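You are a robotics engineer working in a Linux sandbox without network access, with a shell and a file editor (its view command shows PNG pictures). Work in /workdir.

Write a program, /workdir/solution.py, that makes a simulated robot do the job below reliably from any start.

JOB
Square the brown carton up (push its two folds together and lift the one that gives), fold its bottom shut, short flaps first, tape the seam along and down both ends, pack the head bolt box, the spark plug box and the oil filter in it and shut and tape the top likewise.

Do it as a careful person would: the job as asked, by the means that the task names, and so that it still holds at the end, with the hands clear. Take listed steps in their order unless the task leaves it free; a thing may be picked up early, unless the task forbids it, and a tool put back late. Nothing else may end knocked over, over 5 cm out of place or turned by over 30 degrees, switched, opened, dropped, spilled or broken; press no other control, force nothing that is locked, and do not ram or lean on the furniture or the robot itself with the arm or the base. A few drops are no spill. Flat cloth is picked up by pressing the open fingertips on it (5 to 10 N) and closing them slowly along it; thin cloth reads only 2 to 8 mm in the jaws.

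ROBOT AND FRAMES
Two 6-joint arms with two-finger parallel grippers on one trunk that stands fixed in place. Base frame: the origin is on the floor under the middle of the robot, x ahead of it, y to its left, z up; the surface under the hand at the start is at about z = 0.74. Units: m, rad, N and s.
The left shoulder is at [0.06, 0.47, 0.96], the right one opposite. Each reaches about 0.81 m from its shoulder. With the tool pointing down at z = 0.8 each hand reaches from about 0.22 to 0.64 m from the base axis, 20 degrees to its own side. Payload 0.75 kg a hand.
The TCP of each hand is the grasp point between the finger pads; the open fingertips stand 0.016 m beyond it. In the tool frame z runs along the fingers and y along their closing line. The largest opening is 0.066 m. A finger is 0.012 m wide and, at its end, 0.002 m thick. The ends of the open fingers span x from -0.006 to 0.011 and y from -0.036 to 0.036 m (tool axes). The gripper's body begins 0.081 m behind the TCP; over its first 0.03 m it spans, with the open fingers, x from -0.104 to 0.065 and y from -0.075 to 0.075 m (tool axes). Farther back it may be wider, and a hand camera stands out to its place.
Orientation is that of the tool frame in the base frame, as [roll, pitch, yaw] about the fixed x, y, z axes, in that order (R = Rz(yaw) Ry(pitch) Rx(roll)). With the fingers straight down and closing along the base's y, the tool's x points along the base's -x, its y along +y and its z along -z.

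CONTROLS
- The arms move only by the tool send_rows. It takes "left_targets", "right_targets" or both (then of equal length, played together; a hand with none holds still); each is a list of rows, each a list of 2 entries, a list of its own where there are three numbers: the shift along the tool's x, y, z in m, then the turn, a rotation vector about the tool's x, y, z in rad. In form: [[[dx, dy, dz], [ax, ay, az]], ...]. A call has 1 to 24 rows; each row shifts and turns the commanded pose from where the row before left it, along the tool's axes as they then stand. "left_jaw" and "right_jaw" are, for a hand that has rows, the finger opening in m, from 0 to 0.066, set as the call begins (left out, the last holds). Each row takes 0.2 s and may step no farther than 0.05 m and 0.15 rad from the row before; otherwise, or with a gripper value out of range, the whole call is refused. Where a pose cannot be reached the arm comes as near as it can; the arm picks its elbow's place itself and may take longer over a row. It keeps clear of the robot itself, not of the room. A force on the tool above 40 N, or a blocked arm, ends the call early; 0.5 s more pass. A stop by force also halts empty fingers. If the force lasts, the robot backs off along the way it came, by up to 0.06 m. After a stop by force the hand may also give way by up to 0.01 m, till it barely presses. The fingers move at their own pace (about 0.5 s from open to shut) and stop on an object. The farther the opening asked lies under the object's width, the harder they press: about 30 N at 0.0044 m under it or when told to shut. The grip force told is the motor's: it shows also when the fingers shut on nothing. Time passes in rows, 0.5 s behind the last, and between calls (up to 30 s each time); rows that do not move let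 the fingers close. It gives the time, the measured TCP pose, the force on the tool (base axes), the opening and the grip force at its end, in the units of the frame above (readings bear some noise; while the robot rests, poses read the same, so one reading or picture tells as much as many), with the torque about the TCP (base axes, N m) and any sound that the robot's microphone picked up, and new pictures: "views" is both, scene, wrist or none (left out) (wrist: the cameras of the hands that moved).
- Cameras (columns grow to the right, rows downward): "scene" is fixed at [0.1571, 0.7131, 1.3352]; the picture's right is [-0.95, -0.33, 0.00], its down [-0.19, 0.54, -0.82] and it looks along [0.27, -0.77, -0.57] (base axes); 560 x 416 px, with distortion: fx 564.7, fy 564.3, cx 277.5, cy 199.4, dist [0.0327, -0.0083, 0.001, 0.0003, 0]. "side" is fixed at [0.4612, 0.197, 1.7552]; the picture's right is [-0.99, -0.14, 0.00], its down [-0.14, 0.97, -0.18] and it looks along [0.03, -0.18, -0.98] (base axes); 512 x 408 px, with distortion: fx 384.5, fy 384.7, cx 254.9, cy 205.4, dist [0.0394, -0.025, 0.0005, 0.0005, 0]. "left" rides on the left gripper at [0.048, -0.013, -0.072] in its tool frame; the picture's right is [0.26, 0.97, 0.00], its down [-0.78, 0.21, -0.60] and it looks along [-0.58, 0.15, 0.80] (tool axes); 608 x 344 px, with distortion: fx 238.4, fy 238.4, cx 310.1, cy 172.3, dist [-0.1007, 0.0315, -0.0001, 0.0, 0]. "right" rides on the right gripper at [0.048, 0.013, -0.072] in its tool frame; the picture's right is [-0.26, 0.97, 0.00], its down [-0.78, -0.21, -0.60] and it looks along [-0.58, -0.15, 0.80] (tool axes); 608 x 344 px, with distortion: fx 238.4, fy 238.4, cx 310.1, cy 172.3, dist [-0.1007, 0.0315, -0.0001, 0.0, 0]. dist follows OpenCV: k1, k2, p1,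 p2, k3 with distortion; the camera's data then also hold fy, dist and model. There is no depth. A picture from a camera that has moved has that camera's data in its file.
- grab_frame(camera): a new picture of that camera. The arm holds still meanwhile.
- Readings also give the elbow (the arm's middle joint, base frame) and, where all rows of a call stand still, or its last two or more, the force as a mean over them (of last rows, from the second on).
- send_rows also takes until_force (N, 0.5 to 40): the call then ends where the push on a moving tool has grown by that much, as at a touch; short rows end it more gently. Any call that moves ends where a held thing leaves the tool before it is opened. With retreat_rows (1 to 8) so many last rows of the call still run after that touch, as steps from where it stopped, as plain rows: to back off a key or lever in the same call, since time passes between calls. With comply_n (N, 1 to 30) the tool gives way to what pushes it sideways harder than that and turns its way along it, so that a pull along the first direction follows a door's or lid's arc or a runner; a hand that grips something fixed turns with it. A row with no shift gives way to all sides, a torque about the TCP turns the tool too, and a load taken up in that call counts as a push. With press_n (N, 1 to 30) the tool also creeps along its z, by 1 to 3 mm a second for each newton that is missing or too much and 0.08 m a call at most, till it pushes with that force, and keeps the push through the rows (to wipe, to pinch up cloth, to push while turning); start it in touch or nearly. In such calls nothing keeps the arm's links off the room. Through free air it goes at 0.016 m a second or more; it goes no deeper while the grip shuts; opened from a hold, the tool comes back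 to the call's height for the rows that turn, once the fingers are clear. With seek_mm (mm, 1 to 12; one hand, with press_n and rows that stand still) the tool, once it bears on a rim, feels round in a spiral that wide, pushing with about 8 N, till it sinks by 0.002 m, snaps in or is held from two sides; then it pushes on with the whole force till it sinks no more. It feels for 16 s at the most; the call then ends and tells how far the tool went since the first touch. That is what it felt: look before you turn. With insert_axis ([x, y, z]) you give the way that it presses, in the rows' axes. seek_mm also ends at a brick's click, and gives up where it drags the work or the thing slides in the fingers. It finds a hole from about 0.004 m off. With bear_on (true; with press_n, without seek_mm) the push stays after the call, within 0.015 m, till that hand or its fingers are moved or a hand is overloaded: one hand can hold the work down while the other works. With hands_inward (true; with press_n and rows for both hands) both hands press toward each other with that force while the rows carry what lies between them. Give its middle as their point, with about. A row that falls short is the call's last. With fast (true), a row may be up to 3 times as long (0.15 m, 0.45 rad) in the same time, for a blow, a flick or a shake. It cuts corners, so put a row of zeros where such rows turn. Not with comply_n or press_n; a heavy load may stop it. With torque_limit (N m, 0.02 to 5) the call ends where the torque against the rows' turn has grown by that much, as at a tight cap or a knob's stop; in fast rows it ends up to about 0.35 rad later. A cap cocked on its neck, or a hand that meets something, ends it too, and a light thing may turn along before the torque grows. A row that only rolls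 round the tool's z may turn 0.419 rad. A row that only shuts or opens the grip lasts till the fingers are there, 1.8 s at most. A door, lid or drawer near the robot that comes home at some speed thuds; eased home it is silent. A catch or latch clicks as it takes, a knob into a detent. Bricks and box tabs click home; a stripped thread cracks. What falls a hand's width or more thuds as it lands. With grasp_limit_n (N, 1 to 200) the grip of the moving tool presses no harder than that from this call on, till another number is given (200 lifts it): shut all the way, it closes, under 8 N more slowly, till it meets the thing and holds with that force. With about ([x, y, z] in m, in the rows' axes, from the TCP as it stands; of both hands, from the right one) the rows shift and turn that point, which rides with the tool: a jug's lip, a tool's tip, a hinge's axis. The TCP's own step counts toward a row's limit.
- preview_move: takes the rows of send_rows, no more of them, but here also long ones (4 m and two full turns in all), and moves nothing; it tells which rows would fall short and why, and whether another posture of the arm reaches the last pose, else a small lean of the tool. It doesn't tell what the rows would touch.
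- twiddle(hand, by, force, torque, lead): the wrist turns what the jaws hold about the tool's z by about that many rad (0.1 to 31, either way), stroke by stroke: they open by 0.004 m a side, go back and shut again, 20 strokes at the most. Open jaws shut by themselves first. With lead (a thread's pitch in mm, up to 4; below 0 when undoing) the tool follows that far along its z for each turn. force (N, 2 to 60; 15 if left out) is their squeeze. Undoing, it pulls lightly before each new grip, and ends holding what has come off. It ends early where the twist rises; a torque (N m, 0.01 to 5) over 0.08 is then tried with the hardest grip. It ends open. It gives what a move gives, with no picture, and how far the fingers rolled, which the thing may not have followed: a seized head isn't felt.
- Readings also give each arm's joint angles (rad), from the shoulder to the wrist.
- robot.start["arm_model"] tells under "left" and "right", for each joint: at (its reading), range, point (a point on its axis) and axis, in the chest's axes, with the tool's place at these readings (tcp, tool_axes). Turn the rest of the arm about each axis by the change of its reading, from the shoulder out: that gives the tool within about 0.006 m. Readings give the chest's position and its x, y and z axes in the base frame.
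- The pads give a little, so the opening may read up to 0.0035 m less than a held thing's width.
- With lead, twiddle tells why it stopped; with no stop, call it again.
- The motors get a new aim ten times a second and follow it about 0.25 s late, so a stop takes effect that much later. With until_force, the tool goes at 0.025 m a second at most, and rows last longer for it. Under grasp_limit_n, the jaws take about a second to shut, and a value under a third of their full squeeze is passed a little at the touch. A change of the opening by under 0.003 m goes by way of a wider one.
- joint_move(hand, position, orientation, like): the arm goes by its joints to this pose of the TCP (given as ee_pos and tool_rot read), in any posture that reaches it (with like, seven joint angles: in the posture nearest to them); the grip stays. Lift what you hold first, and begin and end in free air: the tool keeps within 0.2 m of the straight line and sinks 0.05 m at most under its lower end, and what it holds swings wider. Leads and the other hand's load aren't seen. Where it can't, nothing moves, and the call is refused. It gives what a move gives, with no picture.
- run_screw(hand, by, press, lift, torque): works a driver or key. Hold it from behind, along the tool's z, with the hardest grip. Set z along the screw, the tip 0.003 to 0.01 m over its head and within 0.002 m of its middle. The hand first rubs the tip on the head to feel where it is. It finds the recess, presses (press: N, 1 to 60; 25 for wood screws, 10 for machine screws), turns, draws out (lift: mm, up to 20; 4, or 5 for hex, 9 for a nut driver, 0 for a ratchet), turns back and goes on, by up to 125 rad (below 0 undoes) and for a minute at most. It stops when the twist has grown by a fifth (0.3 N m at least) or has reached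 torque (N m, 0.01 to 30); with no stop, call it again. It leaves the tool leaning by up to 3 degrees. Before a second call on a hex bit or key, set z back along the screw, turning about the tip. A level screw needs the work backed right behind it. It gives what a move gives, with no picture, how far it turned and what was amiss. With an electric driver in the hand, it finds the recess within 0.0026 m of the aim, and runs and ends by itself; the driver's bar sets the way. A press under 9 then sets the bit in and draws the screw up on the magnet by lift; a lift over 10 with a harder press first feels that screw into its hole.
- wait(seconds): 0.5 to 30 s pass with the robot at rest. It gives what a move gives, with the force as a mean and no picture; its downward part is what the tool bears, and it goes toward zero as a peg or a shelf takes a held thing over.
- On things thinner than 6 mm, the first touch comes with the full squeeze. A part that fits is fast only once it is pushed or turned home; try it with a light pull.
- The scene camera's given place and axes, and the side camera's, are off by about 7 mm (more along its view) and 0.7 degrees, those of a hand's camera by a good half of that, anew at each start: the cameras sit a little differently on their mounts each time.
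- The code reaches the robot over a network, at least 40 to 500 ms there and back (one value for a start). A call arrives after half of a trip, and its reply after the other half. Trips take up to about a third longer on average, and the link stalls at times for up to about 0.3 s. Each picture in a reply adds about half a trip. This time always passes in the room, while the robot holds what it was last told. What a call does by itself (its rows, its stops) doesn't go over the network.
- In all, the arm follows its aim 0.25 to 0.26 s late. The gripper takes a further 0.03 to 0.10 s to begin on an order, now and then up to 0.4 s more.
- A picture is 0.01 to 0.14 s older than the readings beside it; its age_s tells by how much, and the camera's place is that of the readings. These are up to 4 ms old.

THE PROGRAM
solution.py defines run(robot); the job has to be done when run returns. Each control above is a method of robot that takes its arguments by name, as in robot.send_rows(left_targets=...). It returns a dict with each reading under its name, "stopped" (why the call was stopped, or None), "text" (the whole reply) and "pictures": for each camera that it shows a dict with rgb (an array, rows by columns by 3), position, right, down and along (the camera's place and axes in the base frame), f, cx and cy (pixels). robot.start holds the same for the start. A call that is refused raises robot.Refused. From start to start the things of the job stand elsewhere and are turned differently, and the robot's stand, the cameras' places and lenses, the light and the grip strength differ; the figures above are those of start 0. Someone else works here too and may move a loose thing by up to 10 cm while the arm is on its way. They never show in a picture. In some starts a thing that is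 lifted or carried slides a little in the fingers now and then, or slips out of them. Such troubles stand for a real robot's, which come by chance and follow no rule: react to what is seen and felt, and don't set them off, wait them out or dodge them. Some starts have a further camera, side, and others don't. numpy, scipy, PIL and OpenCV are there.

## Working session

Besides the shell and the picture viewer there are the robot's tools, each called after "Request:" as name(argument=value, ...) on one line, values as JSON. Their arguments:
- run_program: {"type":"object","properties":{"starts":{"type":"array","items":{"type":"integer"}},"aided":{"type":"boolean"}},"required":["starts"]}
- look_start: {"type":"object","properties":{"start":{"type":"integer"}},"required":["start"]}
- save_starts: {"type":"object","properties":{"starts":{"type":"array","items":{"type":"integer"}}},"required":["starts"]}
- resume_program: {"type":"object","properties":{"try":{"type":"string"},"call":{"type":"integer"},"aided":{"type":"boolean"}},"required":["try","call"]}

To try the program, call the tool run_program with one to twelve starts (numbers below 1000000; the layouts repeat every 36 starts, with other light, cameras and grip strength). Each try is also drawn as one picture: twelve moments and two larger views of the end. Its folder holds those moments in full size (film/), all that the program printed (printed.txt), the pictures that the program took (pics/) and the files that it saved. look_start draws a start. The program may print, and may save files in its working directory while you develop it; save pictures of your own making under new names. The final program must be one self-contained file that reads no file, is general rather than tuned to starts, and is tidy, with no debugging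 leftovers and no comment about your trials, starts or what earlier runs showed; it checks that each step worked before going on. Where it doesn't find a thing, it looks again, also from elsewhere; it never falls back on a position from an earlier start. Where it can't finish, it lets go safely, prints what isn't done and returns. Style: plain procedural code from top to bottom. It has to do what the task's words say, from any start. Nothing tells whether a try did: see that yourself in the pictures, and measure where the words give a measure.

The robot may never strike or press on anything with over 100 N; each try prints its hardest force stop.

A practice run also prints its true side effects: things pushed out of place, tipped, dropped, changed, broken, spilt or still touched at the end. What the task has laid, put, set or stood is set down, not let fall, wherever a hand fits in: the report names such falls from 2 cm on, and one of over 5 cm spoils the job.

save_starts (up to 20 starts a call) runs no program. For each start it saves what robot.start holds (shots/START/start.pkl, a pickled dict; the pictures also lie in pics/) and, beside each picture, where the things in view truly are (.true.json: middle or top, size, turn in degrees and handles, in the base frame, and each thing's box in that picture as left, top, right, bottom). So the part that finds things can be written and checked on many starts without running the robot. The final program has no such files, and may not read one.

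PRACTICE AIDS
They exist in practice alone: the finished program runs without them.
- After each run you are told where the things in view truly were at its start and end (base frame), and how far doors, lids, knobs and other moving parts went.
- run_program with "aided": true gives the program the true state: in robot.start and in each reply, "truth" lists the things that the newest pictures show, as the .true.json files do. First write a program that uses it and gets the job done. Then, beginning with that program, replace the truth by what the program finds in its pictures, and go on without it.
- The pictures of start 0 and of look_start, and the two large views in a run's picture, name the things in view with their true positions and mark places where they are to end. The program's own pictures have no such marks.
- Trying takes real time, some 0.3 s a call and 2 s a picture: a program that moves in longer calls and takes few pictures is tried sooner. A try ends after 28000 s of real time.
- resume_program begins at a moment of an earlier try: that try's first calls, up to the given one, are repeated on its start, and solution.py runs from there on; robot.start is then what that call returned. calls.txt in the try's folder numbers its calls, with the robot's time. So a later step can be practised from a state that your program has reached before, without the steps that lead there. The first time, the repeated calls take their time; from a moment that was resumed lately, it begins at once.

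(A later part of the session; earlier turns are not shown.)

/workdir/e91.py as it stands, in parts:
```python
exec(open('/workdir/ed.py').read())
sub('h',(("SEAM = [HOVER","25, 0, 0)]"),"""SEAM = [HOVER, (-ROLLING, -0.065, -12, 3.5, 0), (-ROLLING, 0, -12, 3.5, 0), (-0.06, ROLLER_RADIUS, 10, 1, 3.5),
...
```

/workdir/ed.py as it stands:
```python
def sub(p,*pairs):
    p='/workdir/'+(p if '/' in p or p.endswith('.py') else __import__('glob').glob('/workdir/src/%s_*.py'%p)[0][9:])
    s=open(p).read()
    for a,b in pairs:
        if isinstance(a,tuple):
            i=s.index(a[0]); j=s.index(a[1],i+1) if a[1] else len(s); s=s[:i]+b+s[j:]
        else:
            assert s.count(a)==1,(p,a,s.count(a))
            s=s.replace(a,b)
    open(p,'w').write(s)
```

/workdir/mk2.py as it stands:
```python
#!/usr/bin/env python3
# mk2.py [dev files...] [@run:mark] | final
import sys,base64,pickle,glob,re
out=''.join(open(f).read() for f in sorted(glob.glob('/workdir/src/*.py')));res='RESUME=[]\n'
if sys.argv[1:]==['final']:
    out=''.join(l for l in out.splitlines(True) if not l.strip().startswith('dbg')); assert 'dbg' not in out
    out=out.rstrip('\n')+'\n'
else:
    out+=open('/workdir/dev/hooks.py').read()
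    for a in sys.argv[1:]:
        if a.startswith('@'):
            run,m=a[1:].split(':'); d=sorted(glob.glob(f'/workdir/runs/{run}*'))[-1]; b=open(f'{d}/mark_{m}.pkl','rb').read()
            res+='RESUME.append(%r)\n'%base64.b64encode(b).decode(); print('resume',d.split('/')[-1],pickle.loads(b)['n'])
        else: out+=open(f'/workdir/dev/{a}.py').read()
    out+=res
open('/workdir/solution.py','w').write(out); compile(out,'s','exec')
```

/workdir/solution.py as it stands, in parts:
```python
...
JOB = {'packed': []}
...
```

View /workdir/v/slips084.png

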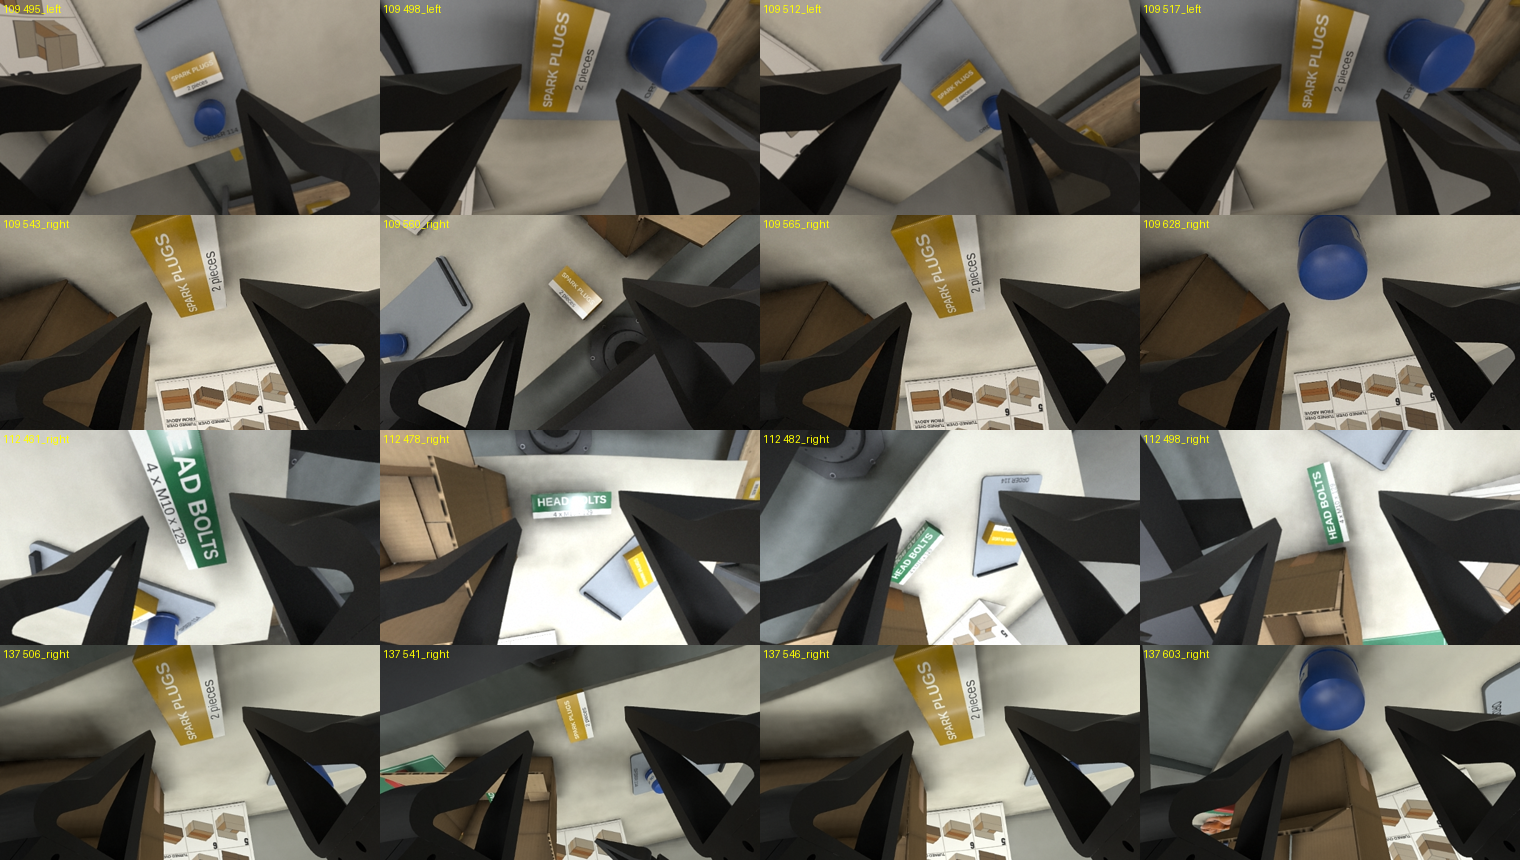

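```bash
cd /workdir; sed -n '1,/^def stand_up/p' src/f_carton.py | grep -v "^\s*dbg" | head -150; sed -n 140,262p runs/084_start133/calls.txt | awk '{printf "%s:%s:%s ",$1,$2,substr($4,1,2)}'
```

```text
# ---------------------------------------------------------------- squaring the carton up

# The angles through which the carton opens, and how far the right hand is sent past its fold. Only a flat carton needs force.
OPENING = vec(2, 2, 3, 8, 14, 21, 30, 39, 48, 57, 66, 75, 85)
SQUEEZE = vec(6, 14, 31, 31, 29, 26, 22, 18, 13, 8, 5, 3, 3) / 1000


def opening_stages(tube, share):
    """The angles through which the lying carton opens, and its lower wall's frame as the left hand slides it along."""
    angles = np.maximum(OPENING, tube[3])
    return angles, lying(*tube[:3]) @ shift(share * SHORT * (cos(tube[3]) - cos(85)) * np.interp(angles, (66, 85), (0, 1)), 0, 0)


def left_fold_way(tube, share, slant, dip, spin):
    """The shut fingers lie on the table like a chisel and push the left fold."""
    angles, frames = opening_stages(tube, share)
    past = np.r_[-0.02, -0.014, -0.012, np.full(13, 0.004)] - 0.002 - 0.006 * abs(sin(slant))
    heights = np.r_[0.07, 0.022, 0.008, np.interp(angles, (16, 35, 66), (0, 0.003, 0.012))]
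    dips = np.interp(np.r_[0, 0, 0, angles], (45, 85), (dip, min(dip, 45)))
    return fingertip(frames[[0, 0, 0, *range(13)]] @ shift(past - LONG / 2, 0, heights) @ pointing(slant, dips, spin))


def upper_fold(angles):
    return np.stack([LONG / 2 + SHORT * cos(angles), 0 * angles, CARD + SHORT * sin(angles)], -1)


def right_fold_way(tube, share, spin):
    """The outer of the open fingers lifts the right fold; then the inner one bears on the top and bends it over."""
    angles, frames = opening_stages(tube, share)
    stages = np.r_[[angles[0]] * 3, angles]
    past = np.r_[-0.018, -0.014, -0.012, SQUEEZE if tube[3] < 12 else np.full(13, 0.003)]
    drop = 0.0014 + 0.009 * sin(stages) - np.r_[0.07, 0.016, np.zeros(14)]
    outer = -np.sign(spin)
    lift = fingertip(frames[[0, 0, 0, *range(13)]] @ shift(upper_fold(stages)) @ shift(-past, 0, -drop) @ pointing(180, 70, spin),
                     outer, WIDE)
    over = np.linspace(85, 137, 12)
    dips = np.minimum(78 + (over - 85) / 3, 88)
    bend = fingertip(frames[-1] @ shift(upper_fold(over) + vec(-0.0625, 0, -0.006)) @ pointing(180, dips, spin), -outer, WIDE)
    return np.concatenate([lift, bend])


def plan_opening(tube):
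    """Plans for opening the carton where it lies, and their mark, which also covers standing it up."""
    top = (-np.inf, None)
    for share in (0.7, 0.45, 0.9, 0.2):
        right = best('right', lambda spin: right_fold_way(tube, share, spin), [(0, 90), (0, -90)], WIDE, ('table',), ('carton',))
        frame = opening_stages(tube, share)[1][-1]
        opened = [*place_of(frame), 80]
        swept = np.vstack([rim_points(carton_boxes(on_its_side(*place_of(frame), angle), angle)) for angle in (85, 135)])
        mark = min(right['mark'], clearance(swept, ('carton',)) / 0.015)
        if mark > top[0]:
            options = [(abs(slant) / 150 + (64 - dip) / 40, slant, dip, spin)
                       for slant in (0, 15, 30, -15) for dip in (64, 58, 50) for spin in (90, -90)]
            left = best('left', lambda *choice: left_fold_way(tube, share, *choice), options, 0, ('table',), ('carton',))
            mark = min(mark, left['mark'])
            if mark > top[0]:
                mark = min(mark, worst(plan_standing(opened)[0]))
                top = max(top, (mark, {'left': left, 'right': right}, opened), key=lambda option: option[0])
        if top[0] > 0.7:
            break
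    return top


def edge_way(hand, places, across, slant, dip, spin):
    """The shut fingers hold the left or the right edge of the flat carton while it slides through its places."""
    frames = lying(*places[[0, 0, 0, *range(len(places)), -1, -1]].T)
    gaps = np.r_[0.014, 0.013, 0.012, np.full(len(places), -0.003), 0.008, 0.012] - 0.003 * (abs(across) > WALL / 2)
    heights = np.r_[0.09, 0.025, 0.01, np.zeros(len(places)), 0.003, 0.08]
    return fingertip(frames @ shift(SHORT / 2, across, heights) @ turn('z', 90 - 90 * SIDE[hand])
                     @ shift(-(LONG + SHORT) / 2 - gaps, 0, 0) @ pointing(slant, dip, spin))


def plan_sliding(places):
    options = [(abs(across) + abs(slant) / 400 + abs(dip - 72) / 300, across, slant, dip, spin)
               for across in (0, -0.04, 0.04, -0.08, 0.08, -0.11, 0.11)
               for slant in (0, 35, -35) for dip in (72, 88, 55) for spin in (90, -90)]
    return {hand: best(hand, lambda *choice: edge_way(hand, places, *choice), options, 0, ('table',), ('carton',)) for hand in HANDS}


def plan_new_place(mark):
    """Plans for sliding the flat carton to a place with more room and reach to open it, and that place."""
    here = JOB['tube'][:3]
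    outline_points = rim_points(carton_boxes(on_its_side(0, 0, 0, 2), 2))
    tightest = min(clearance(apply(lying(*here, 0), outline_points), ('carton',)), 0.01) - 0.002
    places = np.array(list(product(np.arange(JOB['near edge'] + 0.045, 0.48, 0.02), np.arange(-0.26, 0.03, 0.02), range(-102, -60, 8))))
    costs = (4 * np.linalg.norm(places[:, :2] - vec(0.38, -0.07), axis=1) + np.linalg.norm(places[:, :2] - here[:2], axis=1)
             + np.abs(places[:, 2] + 86) / 150 + 4 * np.maximum(JOB['near edge'] + 0.09 - places[:, 0], 0))
    top, chosen, tried = mark + 0.1, (None, None), 0
    for place in places[np.argsort(costs)]:
        if top > 0.7 - tried / 200 or tried > 80:
            break
        path = np.linspace(here, place, 5)
        swept = apply(lying(*path.T, 0), outline_points)
        if clearance(swept[-1], ('carton',)) > 0.012 and clearance(swept, ('carton',)) > tightest:
            mark, tried = plan_opening([*place, 2])[0], tried + 1
            if mark > top:
                plans = plan_sliding(path)
                if min(mark, 3 * worst(plans)) > top:
                    top, chosen = min(mark, 3 * worst(plans)), (plans, place)
    return chosen


def feel_table(plans, above):
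    """Lowers the hands beside the flat carton. Gives their ways, fitted so that they meet it so far above the table."""
    approach(plans)
    glide(part_of(plans, 1, 2), 0.02)
    check_carton(*HANDS)
    glide(part_of(plans, 2, 3), 0.01)
    met = feel({hand: -EZ for hand in HANDS}, 0.022, 0.002)
    if len(met) < 2:
        raise RuntimeError('the table was not felt')
    return {hand: shift((origin(met[hand]) - origin(way[3]) + above[hand])[2] * EZ) @ way for hand, way in part_of(plans, 0).items()}


def slide(plans, place):
    ways = feel_table(plans, {'left': 0.0005, 'right': 0.004})
    press({hand: [at(origin(way[2]) * vec(1, 1, 0) + origin(way[3]) * EZ, way[2]), way[3]] for hand, way in ways.items()}, 0.004)
    press({hand: way[4:-2] for hand, way in ways.items()}, 0.012)
    press({hand: way[-2:] for hand, way in ways.items()}, 0.015)
    note_tube([*place, 2])


def break_open(plans, along):
    """Pushes the folds of the flat carton together and lifts the right one, which gives only if pushed at its very middle."""
    ways = feel_table(plans, {'left': -0.0005, 'right': 0.0085})
    wanted = origin(ways['right'][3])[2]
    for more in (0, 0.001, -0.001, 0.0018, 0):
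        for _ in range(4):
            press({hand: [shift(0.003 * EZ) @ way[2]] for hand, way in ways.items()})
            glide({hand: way[2:3] if hand == 'right' else [shift(0, 0, -0.006) @ way[2]] for hand, way in ways.items()})
            press({hand: way[3:4] for hand, way in ways.items()}, 0.003)
            astray = origin(where('right'))[2] - wanted - more
            if abs(astray) < 0.0008:
                break
            ways['right'] = shift(-0.7 * astray * EZ) @ ways['right']
        press({hand: way[4:8] for hand, way in ways.items()}, 0.005)
        force = -lag('right') @ along
        if force < 0.008:
            raise RuntimeError('a finger slipped off its fold')
        press({hand: way[8:10] for hand, way in ways.items()}, 0.008)
        if -lag('right') @ along < 0.024:
            return ways
        press({hand: way[3:4] for hand, way in ways.items()}, 0.012)
    raise RuntimeError('neither fold gave')


def open_carton(plans, opened):
    """Opens the lying carton, and bends its walls past square so that they stay open."""
    along = axis(JOB['carton'], 0)
    if JOB['square'] < 12:
140:283.4:gr 141:284.0:gr 142:287.3:se 143:289.5:se 144:291.0:se 145:291.3:gr 146:291.9:gr 147:292.4:gr 148:294.2:se 149:295.4:se 150:296.4:se 151:297.5:se 152:298.5:se 153:299.6:se 154:300.9:se 155:301.9:se 156:304.0:se 157:305.3:se 158:306.5:se 159:308.5:se 160:310.8:se 161:312.1:se 162:313.3:se 163:314.6:se 164:315.8:se 165:318.1:se 166:318.5:gr 167:321.4:se 168:321.7:gr 169:322.2:gr 170:325.6:se 171:327.9:se 172:329.4:se 173:329.7:gr 174:330.2:gr 175:330.8:gr 176:332.3:se 177:333.4:se 178:334.5:se 179:335.6:se 180:336.6:se 181:337.9:se 182:339.0:se 183:341.1:se 184:342.4:se 185:343.5:se 186:345.6:se 187:346.9:se 188:347.9:se 189:350.1:se 190:352.2:se 191:353.5:se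 192:354.7:se 193:356.2:se 194:357.5:se 195:359.8:se 196:360.1:gr 197:363.0:se 198:363.3:gr 199:363.9:gr 200:367.1:se 201:369.3:se 202:370.8:se 203:371.1:gr 204:371.7:gr 205:372.2:gr 206:373.7:se 207:374.8:se 208:375.9:se 209:377.0:se 210:378.1:se 211:379.3:se 212:380.5:se 213:382.6:se 214:383.9:se 215:384.9:se 216:387.0:se 217:389.0:se 218:390.3:se 219:391.6:se 220:392.8:se 221:394.1:se 222:396.4:se 223:396.8:gr 224:399.7:se 225:400.0:gr 226:400.6:gr 227:403.9:se 228:406.1:se 229:407.6:se 230:407.9:gr 231:408.5:gr 232:409.0:gr 233:410.6:se 234:411.6:se 235:412.7:se 236:413.8:se 237:414.9:se 238:416.1:se 239:417.2:se 240:419.3:se 241:420.5:se 242:421.6:se 243:423.6:se 244:426.9:se 245:429.0:se 246:431.5:se 247:434.5:se 248:436.4:se 249:438.7:se 250:441.8:se 251:462.6:wa 252:465.5:se 253:466.8:se 254:469.7:se 255:470.0:gr 256:472.5:se 257:472.9:gr 258:473.4:gr 259:477.8:se 260:479.2:jo 261:481.1:se 262:483.8:se 
```

```bash
cd /workdir; python3 - <<'EOF'
from PIL import Image,ImageDraw
L=['146_scene','170_scene','199_scene','230_scene','258_scene','292_scene']
M=Image.new('RGB',(3*480,2*357))
for i,n in enumerate(L):
    im=Image.open(f'runs/084_start133/pics/{n}.png').convert('RGB').resize((480,357)); ImageDraw.Draw(im).text((3,3),n,fill=(255,255,0)); M.paste(im,(i%3*480,i//3*357))
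M.save('v/sq133.png')
EOF
```

```text
(no output)
```

View /workdir/v/sq133.png

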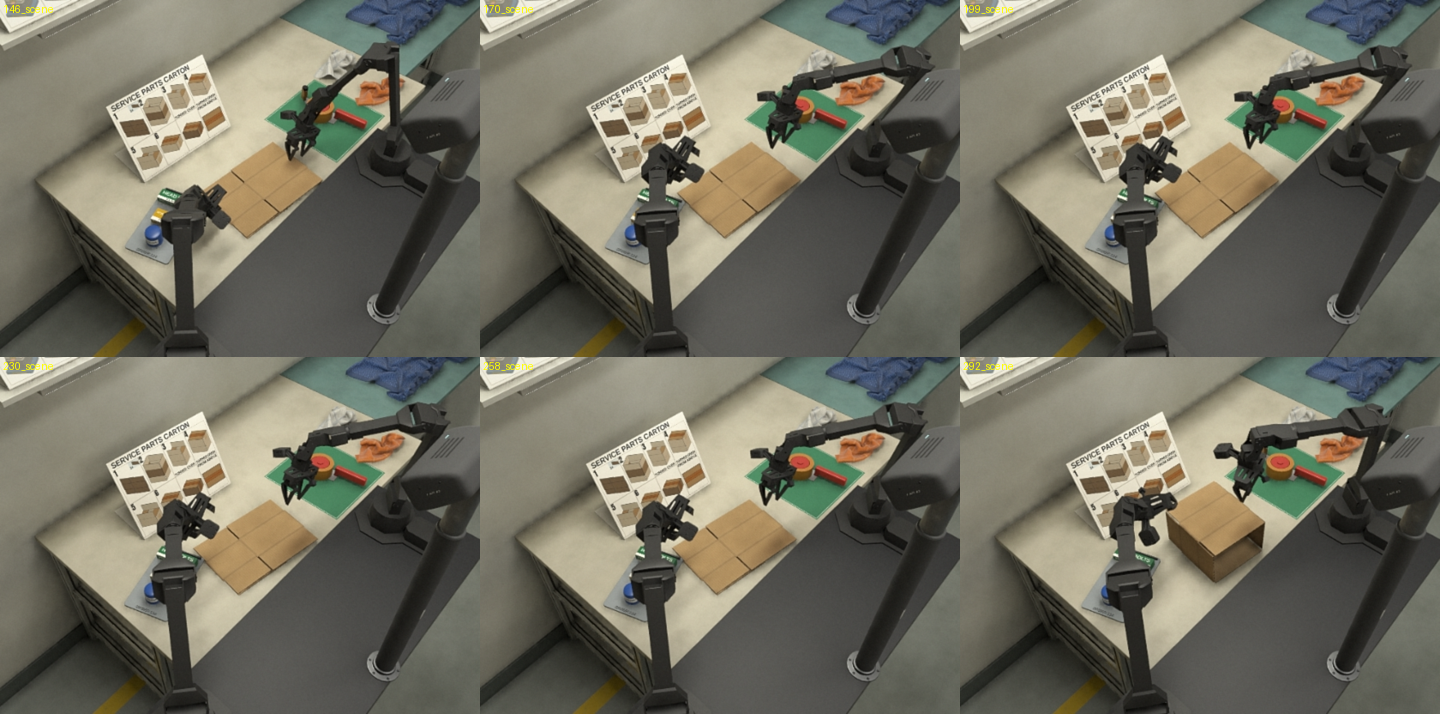

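```bash
cd /workdir; sed -n '/^def break_open/,/^def square_up/p' src/f_carton.py | grep -n "dbg\|^def \|press" | cut -c1-170; sed -n '/^def square_up/,/^def /p' src/f_carton.py; sed -n '/^def dbg_reply/,/^def /p' dev/hooks.py | cut -c1-260; cat sl.sh; sed -n '/^def stand_still/,/^def /p' src/b_arms.py; cat dev/quiet.py; ls dev
```

```text
1:def break_open(plans, along):
7:            press({hand: [shift(0.003 * EZ) @ way[2]] for hand, way in ways.items()})
9:            press({hand: way[3:4] for hand, way in ways.items()}, 0.003)
11:            dbg('tip height', astray + more + 0.0085)
15:        press({hand: way[4:8] for hand, way in ways.items()}, 0.005)
17:        dbg_truth('squeezed %.0f' % (force * 1000))
20:        press({hand: way[8:10] for hand, way in ways.items()}, 0.008)
21:        dbg_truth('lifted %.0f' % (-lag('right') @ along * 1000))
24:        press({hand: way[3:4] for hand, way in ways.items()}, 0.012)
28:def open_carton(plans, opened):
35:        press(part_of(plans, 1, 10), 0.012)
38:    press({hand: way[10:14] for hand, way in ways.items()}, 0.012)
39:    press({hand: way[14:16] for hand, way in ways.items()}, 0.006)
40:    dbg_truth('square')
44:    press({'right': eased_bend[:1]}, 0.005)
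48:        press({'right': bend[:1]}, 0.005)
50:    press({'right': bend[1:]}, 0.015)
51:    dbg_truth('bent')
53:    press({'right': shift(0.008 * EZ) @ bend[-2:1:-1]}, 0.015)
58:def square_up():
def square_up():
    for _ in range(4):
        if JOB['square'] > 65:
            return
        mark, plans, opened = plan_opening(JOB['tube'])
        dbg('opening', JOB['tube'], mark)
        sliding, place = plan_new_place(mark) if mark < 0.5 and JOB['square'] < 12 else (None, None)
        if sliding:
            slide(sliding, place)
        else:
            open_carton(plans, opened)
        withdraw(*HANDS)
        find_tube()
    if JOB['square'] <= 65:
        raise RuntimeError('the carton has not stayed open')


# ---------------------------------------------------------------- carrying the carton between the hands

def end_wall_way(hand, poses, facing, tilts, spin, slant=0):
def dbg_reply(paths):
    r = ROBOT['reply']
    extra = [l.split(' (the readings')[0] for l in r['text'].split('\n') if l and not l.startswith(('left_', 'right_', 'clock', 'chest', 'right joints', 'left joints', 'stops so'))]
    s = '  .%d t%.0f' % (DEV['n'], r['clock'])
    for h in paths:
        DEV.setdefault('loads', []).append((h, joints(h, ARM[h]['command'], bend_of(h))[0], motor_joints(h, r), r[h + '_ft_force'], r[h + '_wrist_torque'], DEV['n']))
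        m = where(h); a = forward(h, ARM[h]['q'])[0]
        s += ' %s %s e%s r%s F%s g%.1f' % (h[0], np.round(origin(m), 3), np.round((origin(m) - origin(a)) * 1000).astype(int), np.round(np.degrees(rotation_vector(m @ inverse(a)))).astype(int), np.round(r[h + '_ft_force']).astype(int), r[h + '_finger_gap'] * 1
    dbg(s, *extra)
class Counter:
    def __init__(s, r): s._r = r
    def __getattr__(s, k):
        v = getattr(s._r, k)
        if k in ('start', 'Refused'): return v
        def f(*a, **kw):
            DEV['n'] += 1; r = v(*a, **kw)
            DEV['fresh'] = {t['name']: t for t in r.get('truth') or []} or DEV.get('fresh', {})
            DEV['truth'].update(DEV['fresh'])
            return r
        return f
STATE = ('ARM', 'OBSTACLES', 'CAMERA', 'JOB')
def dbg_mark(name):
#!/bin/bash
# sl.sh run from to : short log between patterns (no call lines unless stopped)
d=$(ls -d /workdir/runs/$1 | head -1)
awk -v p="${2:-.}" -v q="${3:-ZZZZ}" '$0~p{f=1} $0~q{if(f)exit} f' $d/log.txt | grep -v -E '^  \.[0-9]+ t.*g[0-9.]+( heard.*)?$|^  File|^    |^TROUBLE|^calibrated|^$|^## \[|gun in tool|^shutting|^tip height' | sed 's/ (the readings are.*//; s/  */ /g; s/ doubt \[[^]]*\]//; s/ [bl]w=[0-9]*//g; s/ rw=[0-9]*//; s/RuntimeError: /!! /' | if [ -n "$NB" ]; then sed 's/ [bflr]B=[-0-9]*//g'; else cat; fi | cut -c1-${W:-170}
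def stand_still(hands):
    """Gives up the hands' aims, as after a stop."""
    for hand in hands:
        ARM[hand].update(drag=np.zeros(6), aim=where(hand))
        take_bearings(hand)


def start_arms(robot):
def dbg_truth(tag='', cam=None): dbg('#', tag)
def dbg_gun(tag): dbg('# gun', tag, roller_place() * 1000 if 'held' in JOB else '')
def dbg_part(name, hand, tag): dbg('PART', name, hand, tag, opening(hand) * 1000)
base.py
e1.py
e10.py
e11.py
e12.py
e13.py
e14.py
e15.py
e16.py
e2.py
e3.py
e4.py
e5.py
e6.py
e7.py
e8.py
e9.py
hooks.py
kin.py
lib0.py
lib1.py
p1.py
quiet.py
r1.py
r2.py
r3.py
s1.py
vis0.py
x1.py
x2.py
```

```bash
cd /workdir; for d in runs/083_* runs/082_*; do echo -n "$(basename $d): "; grep -B1 -E "^# (squeezed|lifted)|^tip height" $d/log.txt | grep -v '^--' | awk '/^  \./{match($0,/ r \[[^F]*F\[[^]]*\]/); s=substr($0,RSTART,RLENGTH); sub(/.*F/,"",s); gsub(/ +/," ",s)} /^tip/{h=$3} /^# squeezed/{printf "h=%.1f sq%s %s ", h*1000,$3,s} /^# lifted/{printf "li%s | ",$3}'; echo; done; sed -n '/^def open_carton/,/^def square_up/p' src/f_carton.py | grep -v dbg; grep -n "^JOB" src/*.py
```

```text
083_start38: h=9.3 sq21 [ -4 -27 -4] li13 | 
083_start39: h=7.9 sq21 [ -2 -22 -4] li14 | 
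083_start43: h=8.2 sq18 [ -6 -27 -5] li12 | 
083_start47: h=8.6 sq-1 [-2 0 -6] h=9.2 sq26 [ 1 -20 -3] li19 | 
083_start49: h=8.5 sq24 [ -1 -26 -5] li16 | 
083_start50: h=9.1 sq24 [ 2 -26 -2] li16 | 
083_start51: h=9.2 sq27 [ 3 -26 -3] li20 | 
083_start52: h=8.8 sq24 [ -2 -26 -3] li17 | 
083_start54: h=8.7 sq25 [ -3 -27 -3] li17 | 
083_start56: h=8.1 sq23 [ -2 -22 -4] li15 | 
083_start58: h=8.7 sq24 [ -1 -25 -4] li16 | 
083_start84: h=8.5 sq26 [ 2 -22 -2] li19 | 
082_start38: 
082_start42: 
082_start45: 
082_start46: 
082_start50: 
082_start55: 
082_start71: 
082_start98: 
def open_carton(plans, opened):
    """Opens the lying carton, and bends its walls past square so that they stay open."""
    along = axis(JOB['carton'], 0)
    if JOB['square'] < 12:
        ways = break_open(plans, along)
    else:
        approach(plans)
        press(part_of(plans, 1, 10), 0.012)
        ways = part_of(plans, 0)
    note_tube([*JOB['tube'][:3], 66])
    press({hand: way[10:14] for hand, way in ways.items()}, 0.012)
    press({hand: way[14:16] for hand, way in ways.items()}, 0.006)
    note_tube([*opened[:3], 85])
    bend = plans['right']['way'][16:]
    eased_bend = shift(0, 0, np.maximum(0.008 - 0.0016 * np.arange(len(bend)), 0)) @ bend
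    press({'right': eased_bend[:1]}, 0.005)
    if lag('right')[2] < -0.007:
        bend = eased_bend
    else:
        press({'right': bend[:1]}, 0.005)
    glide({'left': [aim('left', -0.03 * along), aim('left', 0.16 * EZ - 0.1 * along)]})
    press({'right': bend[1:]}, 0.015)
    wait(20)
    press({'right': shift(0.008 * EZ) @ bend[-2:1:-1]}, 0.015)
    glide({'right': [aim('right', 0.04 * EZ)]})
    note_tube(opened)


def square_up():
src/d_things.py:30:JOB = {'packed': []}
```

```bash
cd /workdir; cat > e92.py <<'EOF'
exec(open('/workdir/ed.py').read())
sub('d',("JOB = {'packed': []}","JOB = {'squeezes': 0, 'packed': []}"))
sub('f',("    for more in (0, 0.001, -0.001, 0.0018, 0):\n","    for _ in range(5):\n        more = FOLD_STEPS[JOB['squeezes'] % len(FOLD_STEPS)]\n        JOB['squeezes'] += 1\n"),
 ("13, 8, 5, 3, 3) / 1000\n","13, 8, 5, 3, 3) / 1000\n\n# How far above its reckoned middle the right fold is pushed, in turn, until it gives.\nFOLD_STEPS = (0, 0.001, -0.001, 0, 0.0018, -0.0018)\n"))
EOF
python3 e92.py; ./mk2.py final; python3 g3.py; diff solution_084.py solution.py
```

```text
unused ['run']
dups []
2283 lines; longest 140 over 140: 0
[] []
818c818
< JOB = {'packed': []}
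---
> JOB = {'squeezes': 0, 'packed': []}
1173a1174,1176
> # How far above its reckoned middle the right fold is pushed, in turn, until it gives.
> FOLD_STEPS = (0, 0.001, -0.001, 0, 0.0018, -0.0018)
> 
1294c1297,1299
<     for more in (0, 0.001, -0.001, 0.0018, 0):
---
>     for _ in range(5):
>         more = FOLD_STEPS[JOB['squeezes'] % len(FOLD_STEPS)]
>         JOB['squeezes'] += 1
```

Request:
run_program(starts=[133,136,140,142,218,230,1011,2021,3031,4041,5051,6061])

```text
start 133: the program ran to its end; ended at 1678 s after 740 calls; force stops 2, the hardest at 40 N; side effects: none; picture: runs/085_start133/film.png
truly, at the start (base frame, m): brown carton middle [0.424, -0.214, 0.742], turned -81.0 degrees; head bolt box middle [0.521, 0.086, 0.763], turned -162.0 degrees; brown carton inside top [0.38, -0.221, 0.818], turned -81.0 degrees; spark plug box middle [0.497, 0.162, 0.761], turned -162.0 degrees; oil filter middle [0.472, 0.237, 0.775], turned -162.0 degrees; brown carton left wall middle [0.419, -0.179, 0.748], turned to 2.0 degrees (shut 90.0, open 0.0); brown carton left bottom flap middle [0.335, -0.192, 0.748], turned to 0.0 degrees (shut 90.0, open 0.0); brown carton front bottom flap middle [0.336, -0.227, 0.742], turned to 0.0 degrees (shut 90.0, open 0.0); brown carton left top flap middle [0.503, -0.167, 0.748], turned to 0.0 degrees (shut 90.0, open 0.0); brown carton front top flap middle [0.512, -0.201, 0.742], turned to 0.0 degrees (shut 90.0, open 0.0); brown carton back wall middle [0.446, -0.362, 0.751], turned to 178.0 degrees (shut 90.0, open 0.0); brown carton back bottom flap middle [0.358, -0.376, 0.751], turned to 0.0 degrees (shut 90.0, open 0.0); brown carton back top flap middle [0.534, -0.349, 0.751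], turned to 0.0 degrees (shut 90.0, open 0.0); order board middle [0.495, 0.167, 0.749], turned -162.0 degrees; leaflet middle [0.762, -0.12, 0.873], turned -95.0 degrees; red tape gun middle [0.394, -0.619, 0.769], turned 6.0 degrees
truly, at the end (base frame, m): brown carton middle [0.445, -0.11, 0.792], turned -46.0 degrees; head bolt box middle [0.421, -0.199, 0.762], turned -135.0 degrees; brown carton inside top [0.39, -0.164, 0.748], turned -46.0 degrees; spark plug box middle [0.349, -0.177, 0.759], turned 134.0 degrees; oil filter middle [0.404, -0.14, 0.77], turned -75.0 degrees; brown carton back top flap middle [0.367, -0.196, 0.843], turned to 90.3 degrees (shut 90.0, open 0.0); brown carton right top flap middle [0.443, -0.22, 0.835], turned to 96.7 degrees (shut 90.0, open 0.0); brown carton back wall middle [0.34, -0.222, 0.792], turned to 92.5 degrees (shut 90.0, open 0.0); brown carton right wall middle [0.471, -0.246, 0.792], turned to 87.5 degrees (shut 90.0, open 0.0); brown carton front top flap middle [0.418, -0.137, 0.843], turned to 90.5 degrees (shut 90.0, open 0.0); red tape gun middle [0.4, -0.622, 0.769], turned 7.0 degrees; brown carton left top flap middle [0.341, -0.112, 0.834], turned to 97.5 degrees (shut 90.0, open 0.0); brown carton back bottom flap middle [0.367, -0.196, 0.742], turned to 90.0 degrees (shut 90.0, open 0.0); brown carton left wall middle [0.314, -0.087, 0.792], turned to 87.5 degrees (shut 90.0, open 0.0); brown carton front bottom flap middle [0.418, -0.137, 0.742], turned to 90.0 degrees (shut 90.0, open 0.0); brown carton left bottom flap middle [0.342, -0.113, 0.745], turned to 89.7 degrees (shut 90.0, open 0.0)
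truly, parts that move: brown carton left wall turns from 90 (shut) to 0 (open) degrees: 2 at the start, 2 to 135.1 on the way, 87.5 at the end; brown carton left bottom flap turns from 90 (shut) to 0 (open) degrees: 0 at the start, 0 to 163.1 on the way, 89.7 at the end; brown carton front bottom flap turns from 90 (shut) to 0 (open) degrees: 0 at the start, 0 to 90.5 on the way, 90 at the end; brown carton left top flap turns from 90 (shut) to 0 (open) degrees: 0 at the start, 0 to 164.2 on the way, 97.5 at the end; brown carton front top flap turns from 90 (shut) to 0 (open) degrees: 0 at the start, -2.6 to 90.5 on the way, 90.5 at the end; brown carton back wall turns from 90 (shut) to 0 (open) degrees: 178 at the start, 45 to 178 on the way, 92.5 at the end; brown carton back bottom flap turns from 90 (shut) to 0 (open) degrees: 0 at the start, 0 to 90.4 on the way, 90 at the end; brown carton back top flap turns from 90 (shut) to 0 (open) degrees: 0 at the start, -118.8 to 90.5 on the way, 90.3 at the end
Trouble: the carton has been moved
Trouble: a move was cut short: stopped in row 3 (right hand): the force on the tool passed its limit at 40 N (the readings are from after the stop); the commanded pose is now the measured one
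Trouble: a move was cut short: stopped in row 4 (right hand): the force on the tool passed its limit at 40 N (the readings are from after the stop); the commanded pose is now the measured one
The carton is packed and taped.

start 136: the program ran to its end; ended at 1789 s after 821 calls; force stops 0; side effects: none; picture: runs/085_start136/film.png
truly, at the start (base frame, m): brown carton middle [0.431, -0.204, 0.742], turned -73.0 degrees; head bolt box middle [0.561, 0.021, 0.763], turned 167.0 degrees; brown carton inside top [0.388, -0.217, 0.818], turned -73.0 degrees; spark plug box middle [0.579, 0.099, 0.761], turned 167.0 degrees; oil filter middle [0.598, 0.176, 0.775], turned 167.0 degrees; brown carton back wall middle [0.474, -0.347, 0.751], turned to 178.0 degrees (shut 90.0, open 0.0); brown carton back top flap middle [0.559, -0.321, 0.751], turned to 0.0 degrees (shut 90.0, open 0.0); brown carton back bottom flap middle [0.389, -0.373, 0.751], turned to 0.0 degrees (shut 90.0, open 0.0); brown carton left wall middle [0.421, -0.17, 0.748], turned to 2.0 degrees (shut 90.0, open 0.0); brown carton front top flap middle [0.516, -0.178, 0.742], turned to 0.0 degrees (shut 90.0, open 0.0); brown carton front bottom flap middle [0.346, -0.23, 0.742], turned to 0.0 degrees (shut 90.0, open 0.0); brown carton left top flap middle [0.502, -0.145, 0.748], turned to 0.0 degrees (shut 90.0, open 0.0); brown carton left bottom flap middle [0.339, -0.195, 0.748], turned to 0.0 degrees (shut 90.0, open 0.0); red tape gun middle [0.546, -0.507, 0.769], turned -4.0 degrees; leaflet middle [0.861, -0.26, 0.873], turned -82.0 degrees
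truly, at the end (base frame, m): brown carton middle [0.443, -0.114, 0.792], turned -43.0 degrees; head bolt box middle [0.427, -0.2, 0.762], turned -133.0 degrees; brown carton inside top [0.39, -0.17, 0.748], turned -43.0 degrees; spark plug box middle [0.351, -0.184, 0.759], turned -42.0 degrees; oil filter middle [0.405, -0.146, 0.77], turned -58.0 degrees; brown carton back top flap middle [0.368, -0.202, 0.843], turned to 90.4 degrees (shut 90.0, open 0.0); brown carton right top flap middle [0.446, -0.224, 0.833], turned to 99.0 degrees (shut 90.0, open 0.0); brown carton back wall middle [0.342, -0.23, 0.792], turned to 92.4 degrees (shut 90.0, open 0.0); brown carton right wall middle [0.474, -0.248, 0.792], turned to 87.6 degrees (shut 90.0, open 0.0); brown carton front top flap middle [0.417, -0.142, 0.843], turned to 90.5 degrees (shut 90.0, open 0.0); brown carton left top flap middle [0.339, -0.12, 0.834], turned to 97.1 degrees (shut 90.0, open 0.0); brown carton back bottom flap middle [0.368, -0.202, 0.742], turned to 90.0 degrees (shut 90.0, open 0.0); red tape gun middle [0.545, -0.51, 0.769], turned 10.0 degrees; brown carton left wall middle [0.311, -0.096, 0.792], turned to 87.6 degrees (shut 90.0, open 0.0); brown carton front bottom flap middle [0.417, -0.142, 0.742], turned to 90.0 degrees (shut 90.0, open 0.0); brown carton left bottom flap middle [0.34, -0.121, 0.745], turned to 89.7 degrees (shut 90.0, open 0.0)
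truly, parts that move: brown carton back wall turns from 90 (shut) to 0 (open) degrees: 178 at the start, 45 to 178 on the way, 92.4 at the end; brown carton back top flap turns from 90 (shut) to 0 (open) degrees: 0 at the start, -114.7 to 90.6 on the way, 90.4 at the end; brown carton back bottom flap turns from 90 (shut) to 0 (open) degrees: 0 at the start, 0 to 90.4 on the way, 90 at the end; brown carton left wall turns from 90 (shut) to 0 (open) degrees: 2 at the start, 2 to 135.1 on the way, 87.6 at the end; brown carton front top flap turns from 90 (shut) to 0 (open) degrees: 0 at the start, -1.6 to 90.5 on the way, 90.5 at the end; brown carton front bottom flap turns from 90 (shut) to 0 (open) degrees: 0 at the start, 0 to 90.5 on the way, 90 at the end; brown carton left top flap turns from 90 (shut) to 0 (open) degrees: 0 at the start, 0 to 159.6 on the way, 97.1 at the end; brown carton left bottom flap turns from 90 (shut) to 0 (open) degrees: 0 at the start, 0 to 160.7 on the way, 89.7 at the end
Trouble: a move was cut short: stopped in row 17 (right hand): the held thing left the tool; the commanded pose is now the measured one
The head bolt box has slipped out of the fingers.
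Trouble: the head bolt box has been moved
Trouble: a move was cut short: stopped in row 11 (left hand): the held thing left the tool; the commanded pose is now the measured one
The spark plug box has slipped out of the fingers.
The carton is packed and taped.

start 140: the program ran to its end; ended at 1564 s after 695 calls; force stops 0; side effects: none; picture: runs/085_start140/film.png
truly, at the start (base frame, m): brown carton middle [0.491, -0.096, 0.742], turned -125.0 degrees; head bolt box middle [0.558, 0.167, 0.763], turned -87.0 degrees; brown carton inside top [0.454, -0.07, 0.818], turned -125.0 degrees; spark plug box middle [0.479, 0.162, 0.761], turned -87.0 degrees; oil filter middle [0.4, 0.158, 0.775], turned -87.0 degrees; brown carton back bottom flap middle [0.332, -0.167, 0.751], turned to 0.0 degrees (shut 90.0, open 0.0); brown carton right bottom flap middle [0.315, -0.198, 0.744], turned to -0.0 degrees (shut 90.0, open 0.0); brown carton back wall middle [0.404, -0.218, 0.751], turned to 178.0 degrees (shut 90.0, open 0.0); order board middle [0.474, 0.162, 0.749], turned -87.0 degrees; brown carton left bottom flap middle [0.441, -0.018, 0.748], turned to 0.0 degrees (shut 90.0, open 0.0); brown carton front bottom flap middle [0.418, -0.045, 0.742], turned to 0.0 degrees (shut 90.0, open 0.0); brown carton back top flap middle [0.477, -0.269, 0.751], turned to 0.0 degrees (shut 90.0, open 0.0); brown carton left wall middle [0.511, -0.067, 0.748], turned to 2.0 degrees (shut 90.0, open 0.0); brown carton front top flap middle [0.563, -0.147, 0.742], turned to 0.0 degrees (shut 90.0, open 0.0); brown carton left top flap middle [0.58, -0.116, 0.748], turned to 0.0 degrees (shut 90.0, open 0.0); red tape gun middle [0.442, -0.447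, 0.769], turned -11.0 degrees
truly, at the end (base frame, m): brown carton middle [0.385, -0.189, 0.866], turned -34.0 degrees; head bolt box middle [0.558, 0.167, 0.763], turned -87.0 degrees; brown carton inside top [0.428, -0.125, 0.911], turned -34.0 degrees; spark plug box middle [0.479, 0.162, 0.761], turned -87.0 degrees; oil filter middle [0.4, 0.158, 0.775], turned -87.0 degrees; brown carton front bottom flap middle [0.386, -0.187, 0.955], turned to 2.2 degrees (shut 90.0, open 0.0); red tape gun middle [0.442, -0.447, 0.769], turned -11.0 degrees; brown carton right bottom flap middle [0.493, -0.167, 0.91], turned to 95.3 degrees (shut 90.0, open 0.0); brown carton right wall middle [0.523, -0.189, 0.866], turned to 87.4 degrees (shut 90.0, open 0.0); brown carton left bottom flap middle [0.368, -0.087, 0.911], turned to 93.9 degrees (shut 90.0, open 0.0); brown carton front top flap middle [0.385, -0.188, 0.778], turned to 0.5 degrees (shut 90.0, open 0.0); brown carton back bottom flap middle [0.459, -0.09, 0.94], turned to 53.4 degrees (shut 90.0, open 0.0); brown carton left wall middle [0.338, -0.064, 0.866], turned to 87.4 degrees (shut 90.0, open 0.0); brown carton right top flap middle [0.523, -0.189, 0.782], turned to -0.0 degrees (shut 90.0, open 0.0); brown carton back wall middle [0.476, -0.065, 0.866], turned to 92.6 degrees (shut 90.0, open 0.0); order board middle [0.474, 0.162, 0.749], turned -87.0 degrees
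truly, parts that move: brown carton back bottom flap turns from 90 (shut) to 0 (open) degrees: 0 at the start, -1.5 to 90.5 on the way, 53.4 at the end; brown carton right bottom flap turns from 90 (shut) to 0 (open) degrees: -0 at the start, -0 to 160.5 on the way, 95.3 at the end; brown carton back wall turns from 90 (shut) to 0 (open) degrees: 178 at the start, 45 to 178 on the way, 92.6 at the end; brown carton left bottom flap turns from 90 (shut) to 0 (open) degrees: 0 at the start, 0 to 155.3 on the way, 93.9 at the end; brown carton front bottom flap turns from 90 (shut) to 0 (open) degrees: 0 at the start, -1.1 to 13.8 on the way, 2.2 at the end; brown carton back top flap turns from 90 (shut) to 0 (open) degrees: 0 at the start, 0 to 4.1 on the way, 1 at the end; brown carton left wall turns from 90 (shut) to 0 (open) degrees: 2 at the start, 2 to 135.1 on the way, 87.4 at the end; brown carton front top flap turns from 90 (shut) to 0 (open) degrees: 0 at the start, -2.1 to 1 on the way, 0.5 at the end
Trouble: the long flaps are not folded in
Trouble: the long flaps are not folded in
Trouble: the long flaps are not folded in
Trouble: the long flaps are not folded in
Trouble: the long flaps are not folded in
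Trouble: the long flaps are not folded in
Trouble: the long flaps are not folded in
Trouble: the long flaps are not folded in
Trouble: the long flaps are not folded in
Trouble: the long flaps are not folded in
Not done: shut and tape its bottom, turn it over, open its top, pack the head bolt box, pack the spark plug box, pack the oil filter, shut and tape its top

start 142: the program ran to its end; ended at 1588 s after 693 calls; force stops 0; side effects: none; picture: runs/085_start142/film.png
truly, at the start (base frame, m): brown carton middle [0.404, -0.112, 0.742], turned -119.0 degrees; head bolt box middle [0.36, 0.18, 0.763], turned 158.0 degrees; brown carton inside top [0.365, -0.09, 0.818], turned -119.0 degrees; spark plug box middle [0.389, 0.254, 0.761], turned 158.0 degrees; oil filter middle [0.418, 0.328, 0.775], turned 159.0 degrees; order board middle [0.391, 0.259, 0.749], turned 159.0 degrees; brown carton front bottom flap middle [0.326, -0.069, 0.742], turned to 0.0 degrees (shut 90.0, open 0.0); brown carton back bottom flap middle [0.254, -0.201, 0.751], turned to 0.0 degrees (shut 90.0, open 0.0); brown carton left bottom flap middle [0.346, -0.04, 0.748], turned to 0.0 degrees (shut 90.0, open 0.0); brown carton back wall middle [0.332, -0.243, 0.751], turned to 178.0 degrees (shut 90.0, open 0.0); brown carton left wall middle [0.421, -0.081, 0.748], turned to 2.0 degrees (shut 90.0, open 0.0); brown carton front top flap middle [0.482, -0.154, 0.742], turned to 0.0 degrees (shut 90.0, open 0.0); brown carton left top flap middle [0.495, -0.122, 0.748], turned to 0.0 degrees (shut 90.0, open 0.0); brown carton back top flap middle [0.41, -0.286, 0.751], turned to 0.0 degrees (shut 90.0, open 0.0); leaflet middle [0.694, -0.026, 0.873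], turned -105.0 degrees
truly, at the end (base frame, m): brown carton middle [0.462, -0.09, 0.792], turned -43.0 degrees; head bolt box middle [0.446, -0.18, 0.762], turned -132.0 degrees; brown carton inside top [0.41, -0.147, 0.748], turned -43.0 degrees; spark plug box middle [0.372, -0.163, 0.759], turned 140.0 degrees; oil filter middle [0.423, -0.121, 0.77], turned -110.0 degrees; red tape gun middle [0.431, -0.509, 0.769], turned 11.0 degrees; brown carton back top flap middle [0.388, -0.179, 0.843], turned to 90.2 degrees (shut 90.0, open 0.0); brown carton right top flap middle [0.465, -0.2, 0.838], turned to 91.1 degrees (shut 90.0, open 0.0); brown carton back wall middle [0.362, -0.207, 0.792], turned to 92.5 degrees (shut 90.0, open 0.0); order board middle [0.391, 0.259, 0.749], turned 159.0 degrees; brown carton right wall middle [0.494, -0.225, 0.792], turned to 87.5 degrees (shut 90.0, open 0.0); brown carton front top flap middle [0.436, -0.118, 0.843], turned to 90.4 degrees (shut 90.0, open 0.0); brown carton left top flap middle [0.359, -0.098, 0.833], turned to 99.4 degrees (shut 90.0, open 0.0); brown carton back bottom flap middle [0.388, -0.179, 0.742], turned to 90.0 degrees (shut 90.0, open 0.0); brown carton left wall middle [0.33, -0.073, 0.792], turned to 87.5 degrees (shut 90.0, open 0.0); brown carton left bottom flap middle [0.359, -0.098, 0.745], turned to 89.7 degrees (shut 90.0, open 0.0)
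truly, parts that move: brown carton front bottom flap turns from 90 (shut) to 0 (open) degrees: 0 at the start, 0 to 90.5 on the way, 90 at the end; brown carton back bottom flap turns from 90 (shut) to 0 (open) degrees: 0 at the start, 0 to 90.5 on the way, 90 at the end; brown carton left bottom flap turns from 90 (shut) to 0 (open) degrees: 0 at the start, 0 to 157 on the way, 89.7 at the end; brown carton back wall turns from 90 (shut) to 0 (open) degrees: 178 at the start, 45 to 178 on the way, 92.5 at the end; brown carton left wall turns from 90 (shut) to 0 (open) degrees: 2 at the start, 2 to 135 on the way, 87.5 at the end; brown carton front top flap turns from 90 (shut) to 0 (open) degrees: 0 at the start, -1.7 to 90.5 on the way, 90.4 at the end; brown carton left top flap turns from 90 (shut) to 0 (open) degrees: 0 at the start, 0 to 163.2 on the way, 99.4 at the end; brown carton back top flap turns from 90 (shut) to 0 (open) degrees: 0 at the start, -115.3 to 90.4 on the way, 90.2 at the end
The carton is packed and taped.

start 218: the program ran to its end; ended at 1945 s after 1094 calls; force stops 0; side effects: none; picture: runs/085_start218/film.png
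truly, at the start (base frame, m): brown carton middle [0.407, -0.069, 0.742], turned -89.0 degrees; head bolt box middle [0.355, 0.182, 0.763], turned 138.0 degrees; brown carton inside top [0.363, -0.069, 0.818], turned -89.0 degrees; spark plug box middle [0.408, 0.241, 0.761], turned 138.0 degrees; oil filter middle [0.461, 0.299, 0.775], turned 138.0 degrees; brown carton back wall middle [0.409, -0.219, 0.751], turned to 178.0 degrees (shut 90.0, open 0.0); brown carton back bottom flap middle [0.32, -0.22, 0.751], turned to 0.0 degrees (shut 90.0, open 0.0); brown carton right wall middle [0.409, -0.254, 0.744], turned to 2.0 degrees (shut 90.0, open 0.0); brown carton back top flap middle [0.498, -0.218, 0.751], turned to 0.0 degrees (shut 90.0, open 0.0); brown carton front bottom flap middle [0.318, -0.07, 0.742], turned to 0.0 degrees (shut 90.0, open 0.0); brown carton left wall middle [0.407, -0.034, 0.748], turned to 2.0 degrees (shut 90.0, open 0.0); brown carton right bottom flap middle [0.324, -0.255, 0.744], turned to -0.0 degrees (shut 90.0, open 0.0); brown carton left bottom flap middle [0.322, -0.035, 0.748], turned to 0.0 degrees (shut 90.0, open 0.0); brown carton front top flap middle [0.496, -0.068, 0.742], turned to 0.0 degrees (shut 90.0, open 0.0); brown carton right top flap middle [0.494, -0.253, 0.744], turned to -0.0 degrees (shut 90.0, open 0.0); order board middle [0.412, 0.245, 0.749], turned 138.0 degrees
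truly, at the end (base frame, m): brown carton middle [0.445, -0.127, 0.792], turned -46.0 degrees; head bolt box middle [0.423, -0.211, 0.762], turned -134.0 degrees; spark plug box middle [0.348, -0.192, 0.759], turned -43.0 degrees; oil filter middle [0.404, -0.155, 0.77], turned 136.0 degrees; brown carton back top flap middle [0.366, -0.211, 0.843], turned to 90.3 degrees (shut 90.0, open 0.0); brown carton right top flap middle [0.442, -0.236, 0.835], turned to 96.6 degrees (shut 90.0, open 0.0); red tape gun middle [0.436, -0.463, 0.769], turned 13.0 degrees; brown carton back wall middle [0.339, -0.238, 0.792], turned to 92.4 degrees (shut 90.0, open 0.0); brown carton right wall middle [0.47, -0.263, 0.792], turned to 87.6 degrees (shut 90.0, open 0.0); brown carton front top flap middle [0.417, -0.153, 0.843], turned to 90.5 degrees (shut 90.0, open 0.0); brown carton left top flap middle [0.341, -0.128, 0.834], turned to 97.3 degrees (shut 90.0, open 0.0); order board middle [0.412, 0.245, 0.749], turned 138.0 degrees; brown carton back bottom flap middle [0.366, -0.211, 0.742], turned to 90.0 degrees (shut 90.0, open 0.0); brown carton left wall middle [0.314, -0.102, 0.792], turned to 87.6 degrees (shut 90.0, open 0.0); brown carton front bottom flap middle [0.417, -0.153, 0.742], turned to 90.0 degrees (shut 90.0, open 0.0); brown carton left bottom flap middle [0.341, -0.128, 0.745], turned to 89.7 degrees (shut 90.0, open 0.0)
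truly, parts that move: brown carton back wall turns from 90 (shut) to 0 (open) degrees: 178 at the start, 45 to 178 on the way, 92.4 at the end; brown carton back bottom flap turns from 90 (shut) to 0 (open) degrees: 0 at the start, 0 to 90.5 on the way, 90 at the end; brown carton right wall turns from 90 (shut) to 0 (open) degrees: 2 at the start, 2 to 135 on the way, 87.6 at the end; brown carton back top flap turns from 90 (shut) to 0 (open) degrees: 0 at the start, -117.2 to 90.5 on the way, 90.3 at the end; brown carton front bottom flap turns from 90 (shut) to 0 (open) degrees: 0 at the start, 0 to 90.5 on the way, 90 at the end; brown carton left wall turns from 90 (shut) to 0 (open) degrees: 2 at the start, 2 to 135 on the way, 87.6 at the end; brown carton right bottom flap turns from 90 (shut) to 0 (open) degrees: -0 at the start, -0 to 162.3 on the way, 89.7 at the end; brown carton left bottom flap turns from 90 (shut) to 0 (open) degrees: 0 at the start, 0 to 163.9 on the way, 89.7 at the end
Trouble: the gun is not seen in the fingers
Trouble: the gun is not seen in the fingers
Trouble: the gun is not seen in the fingers
Trouble: the gun is not seen in the fingers
Trouble: the gun is not seen in the fingers
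Trouble: the gun is not seen in the fingers
Trouble: the gun is not seen in the fingers
Trouble: the gun is not seen in the fingers
Trouble: the gun is not seen in the fingers
The carton is packed and taped.

start 230: the program ran to its end; ended at 1521 s after 708 calls; force stops 0; side effects: none; picture: runs/085_start230/film.png
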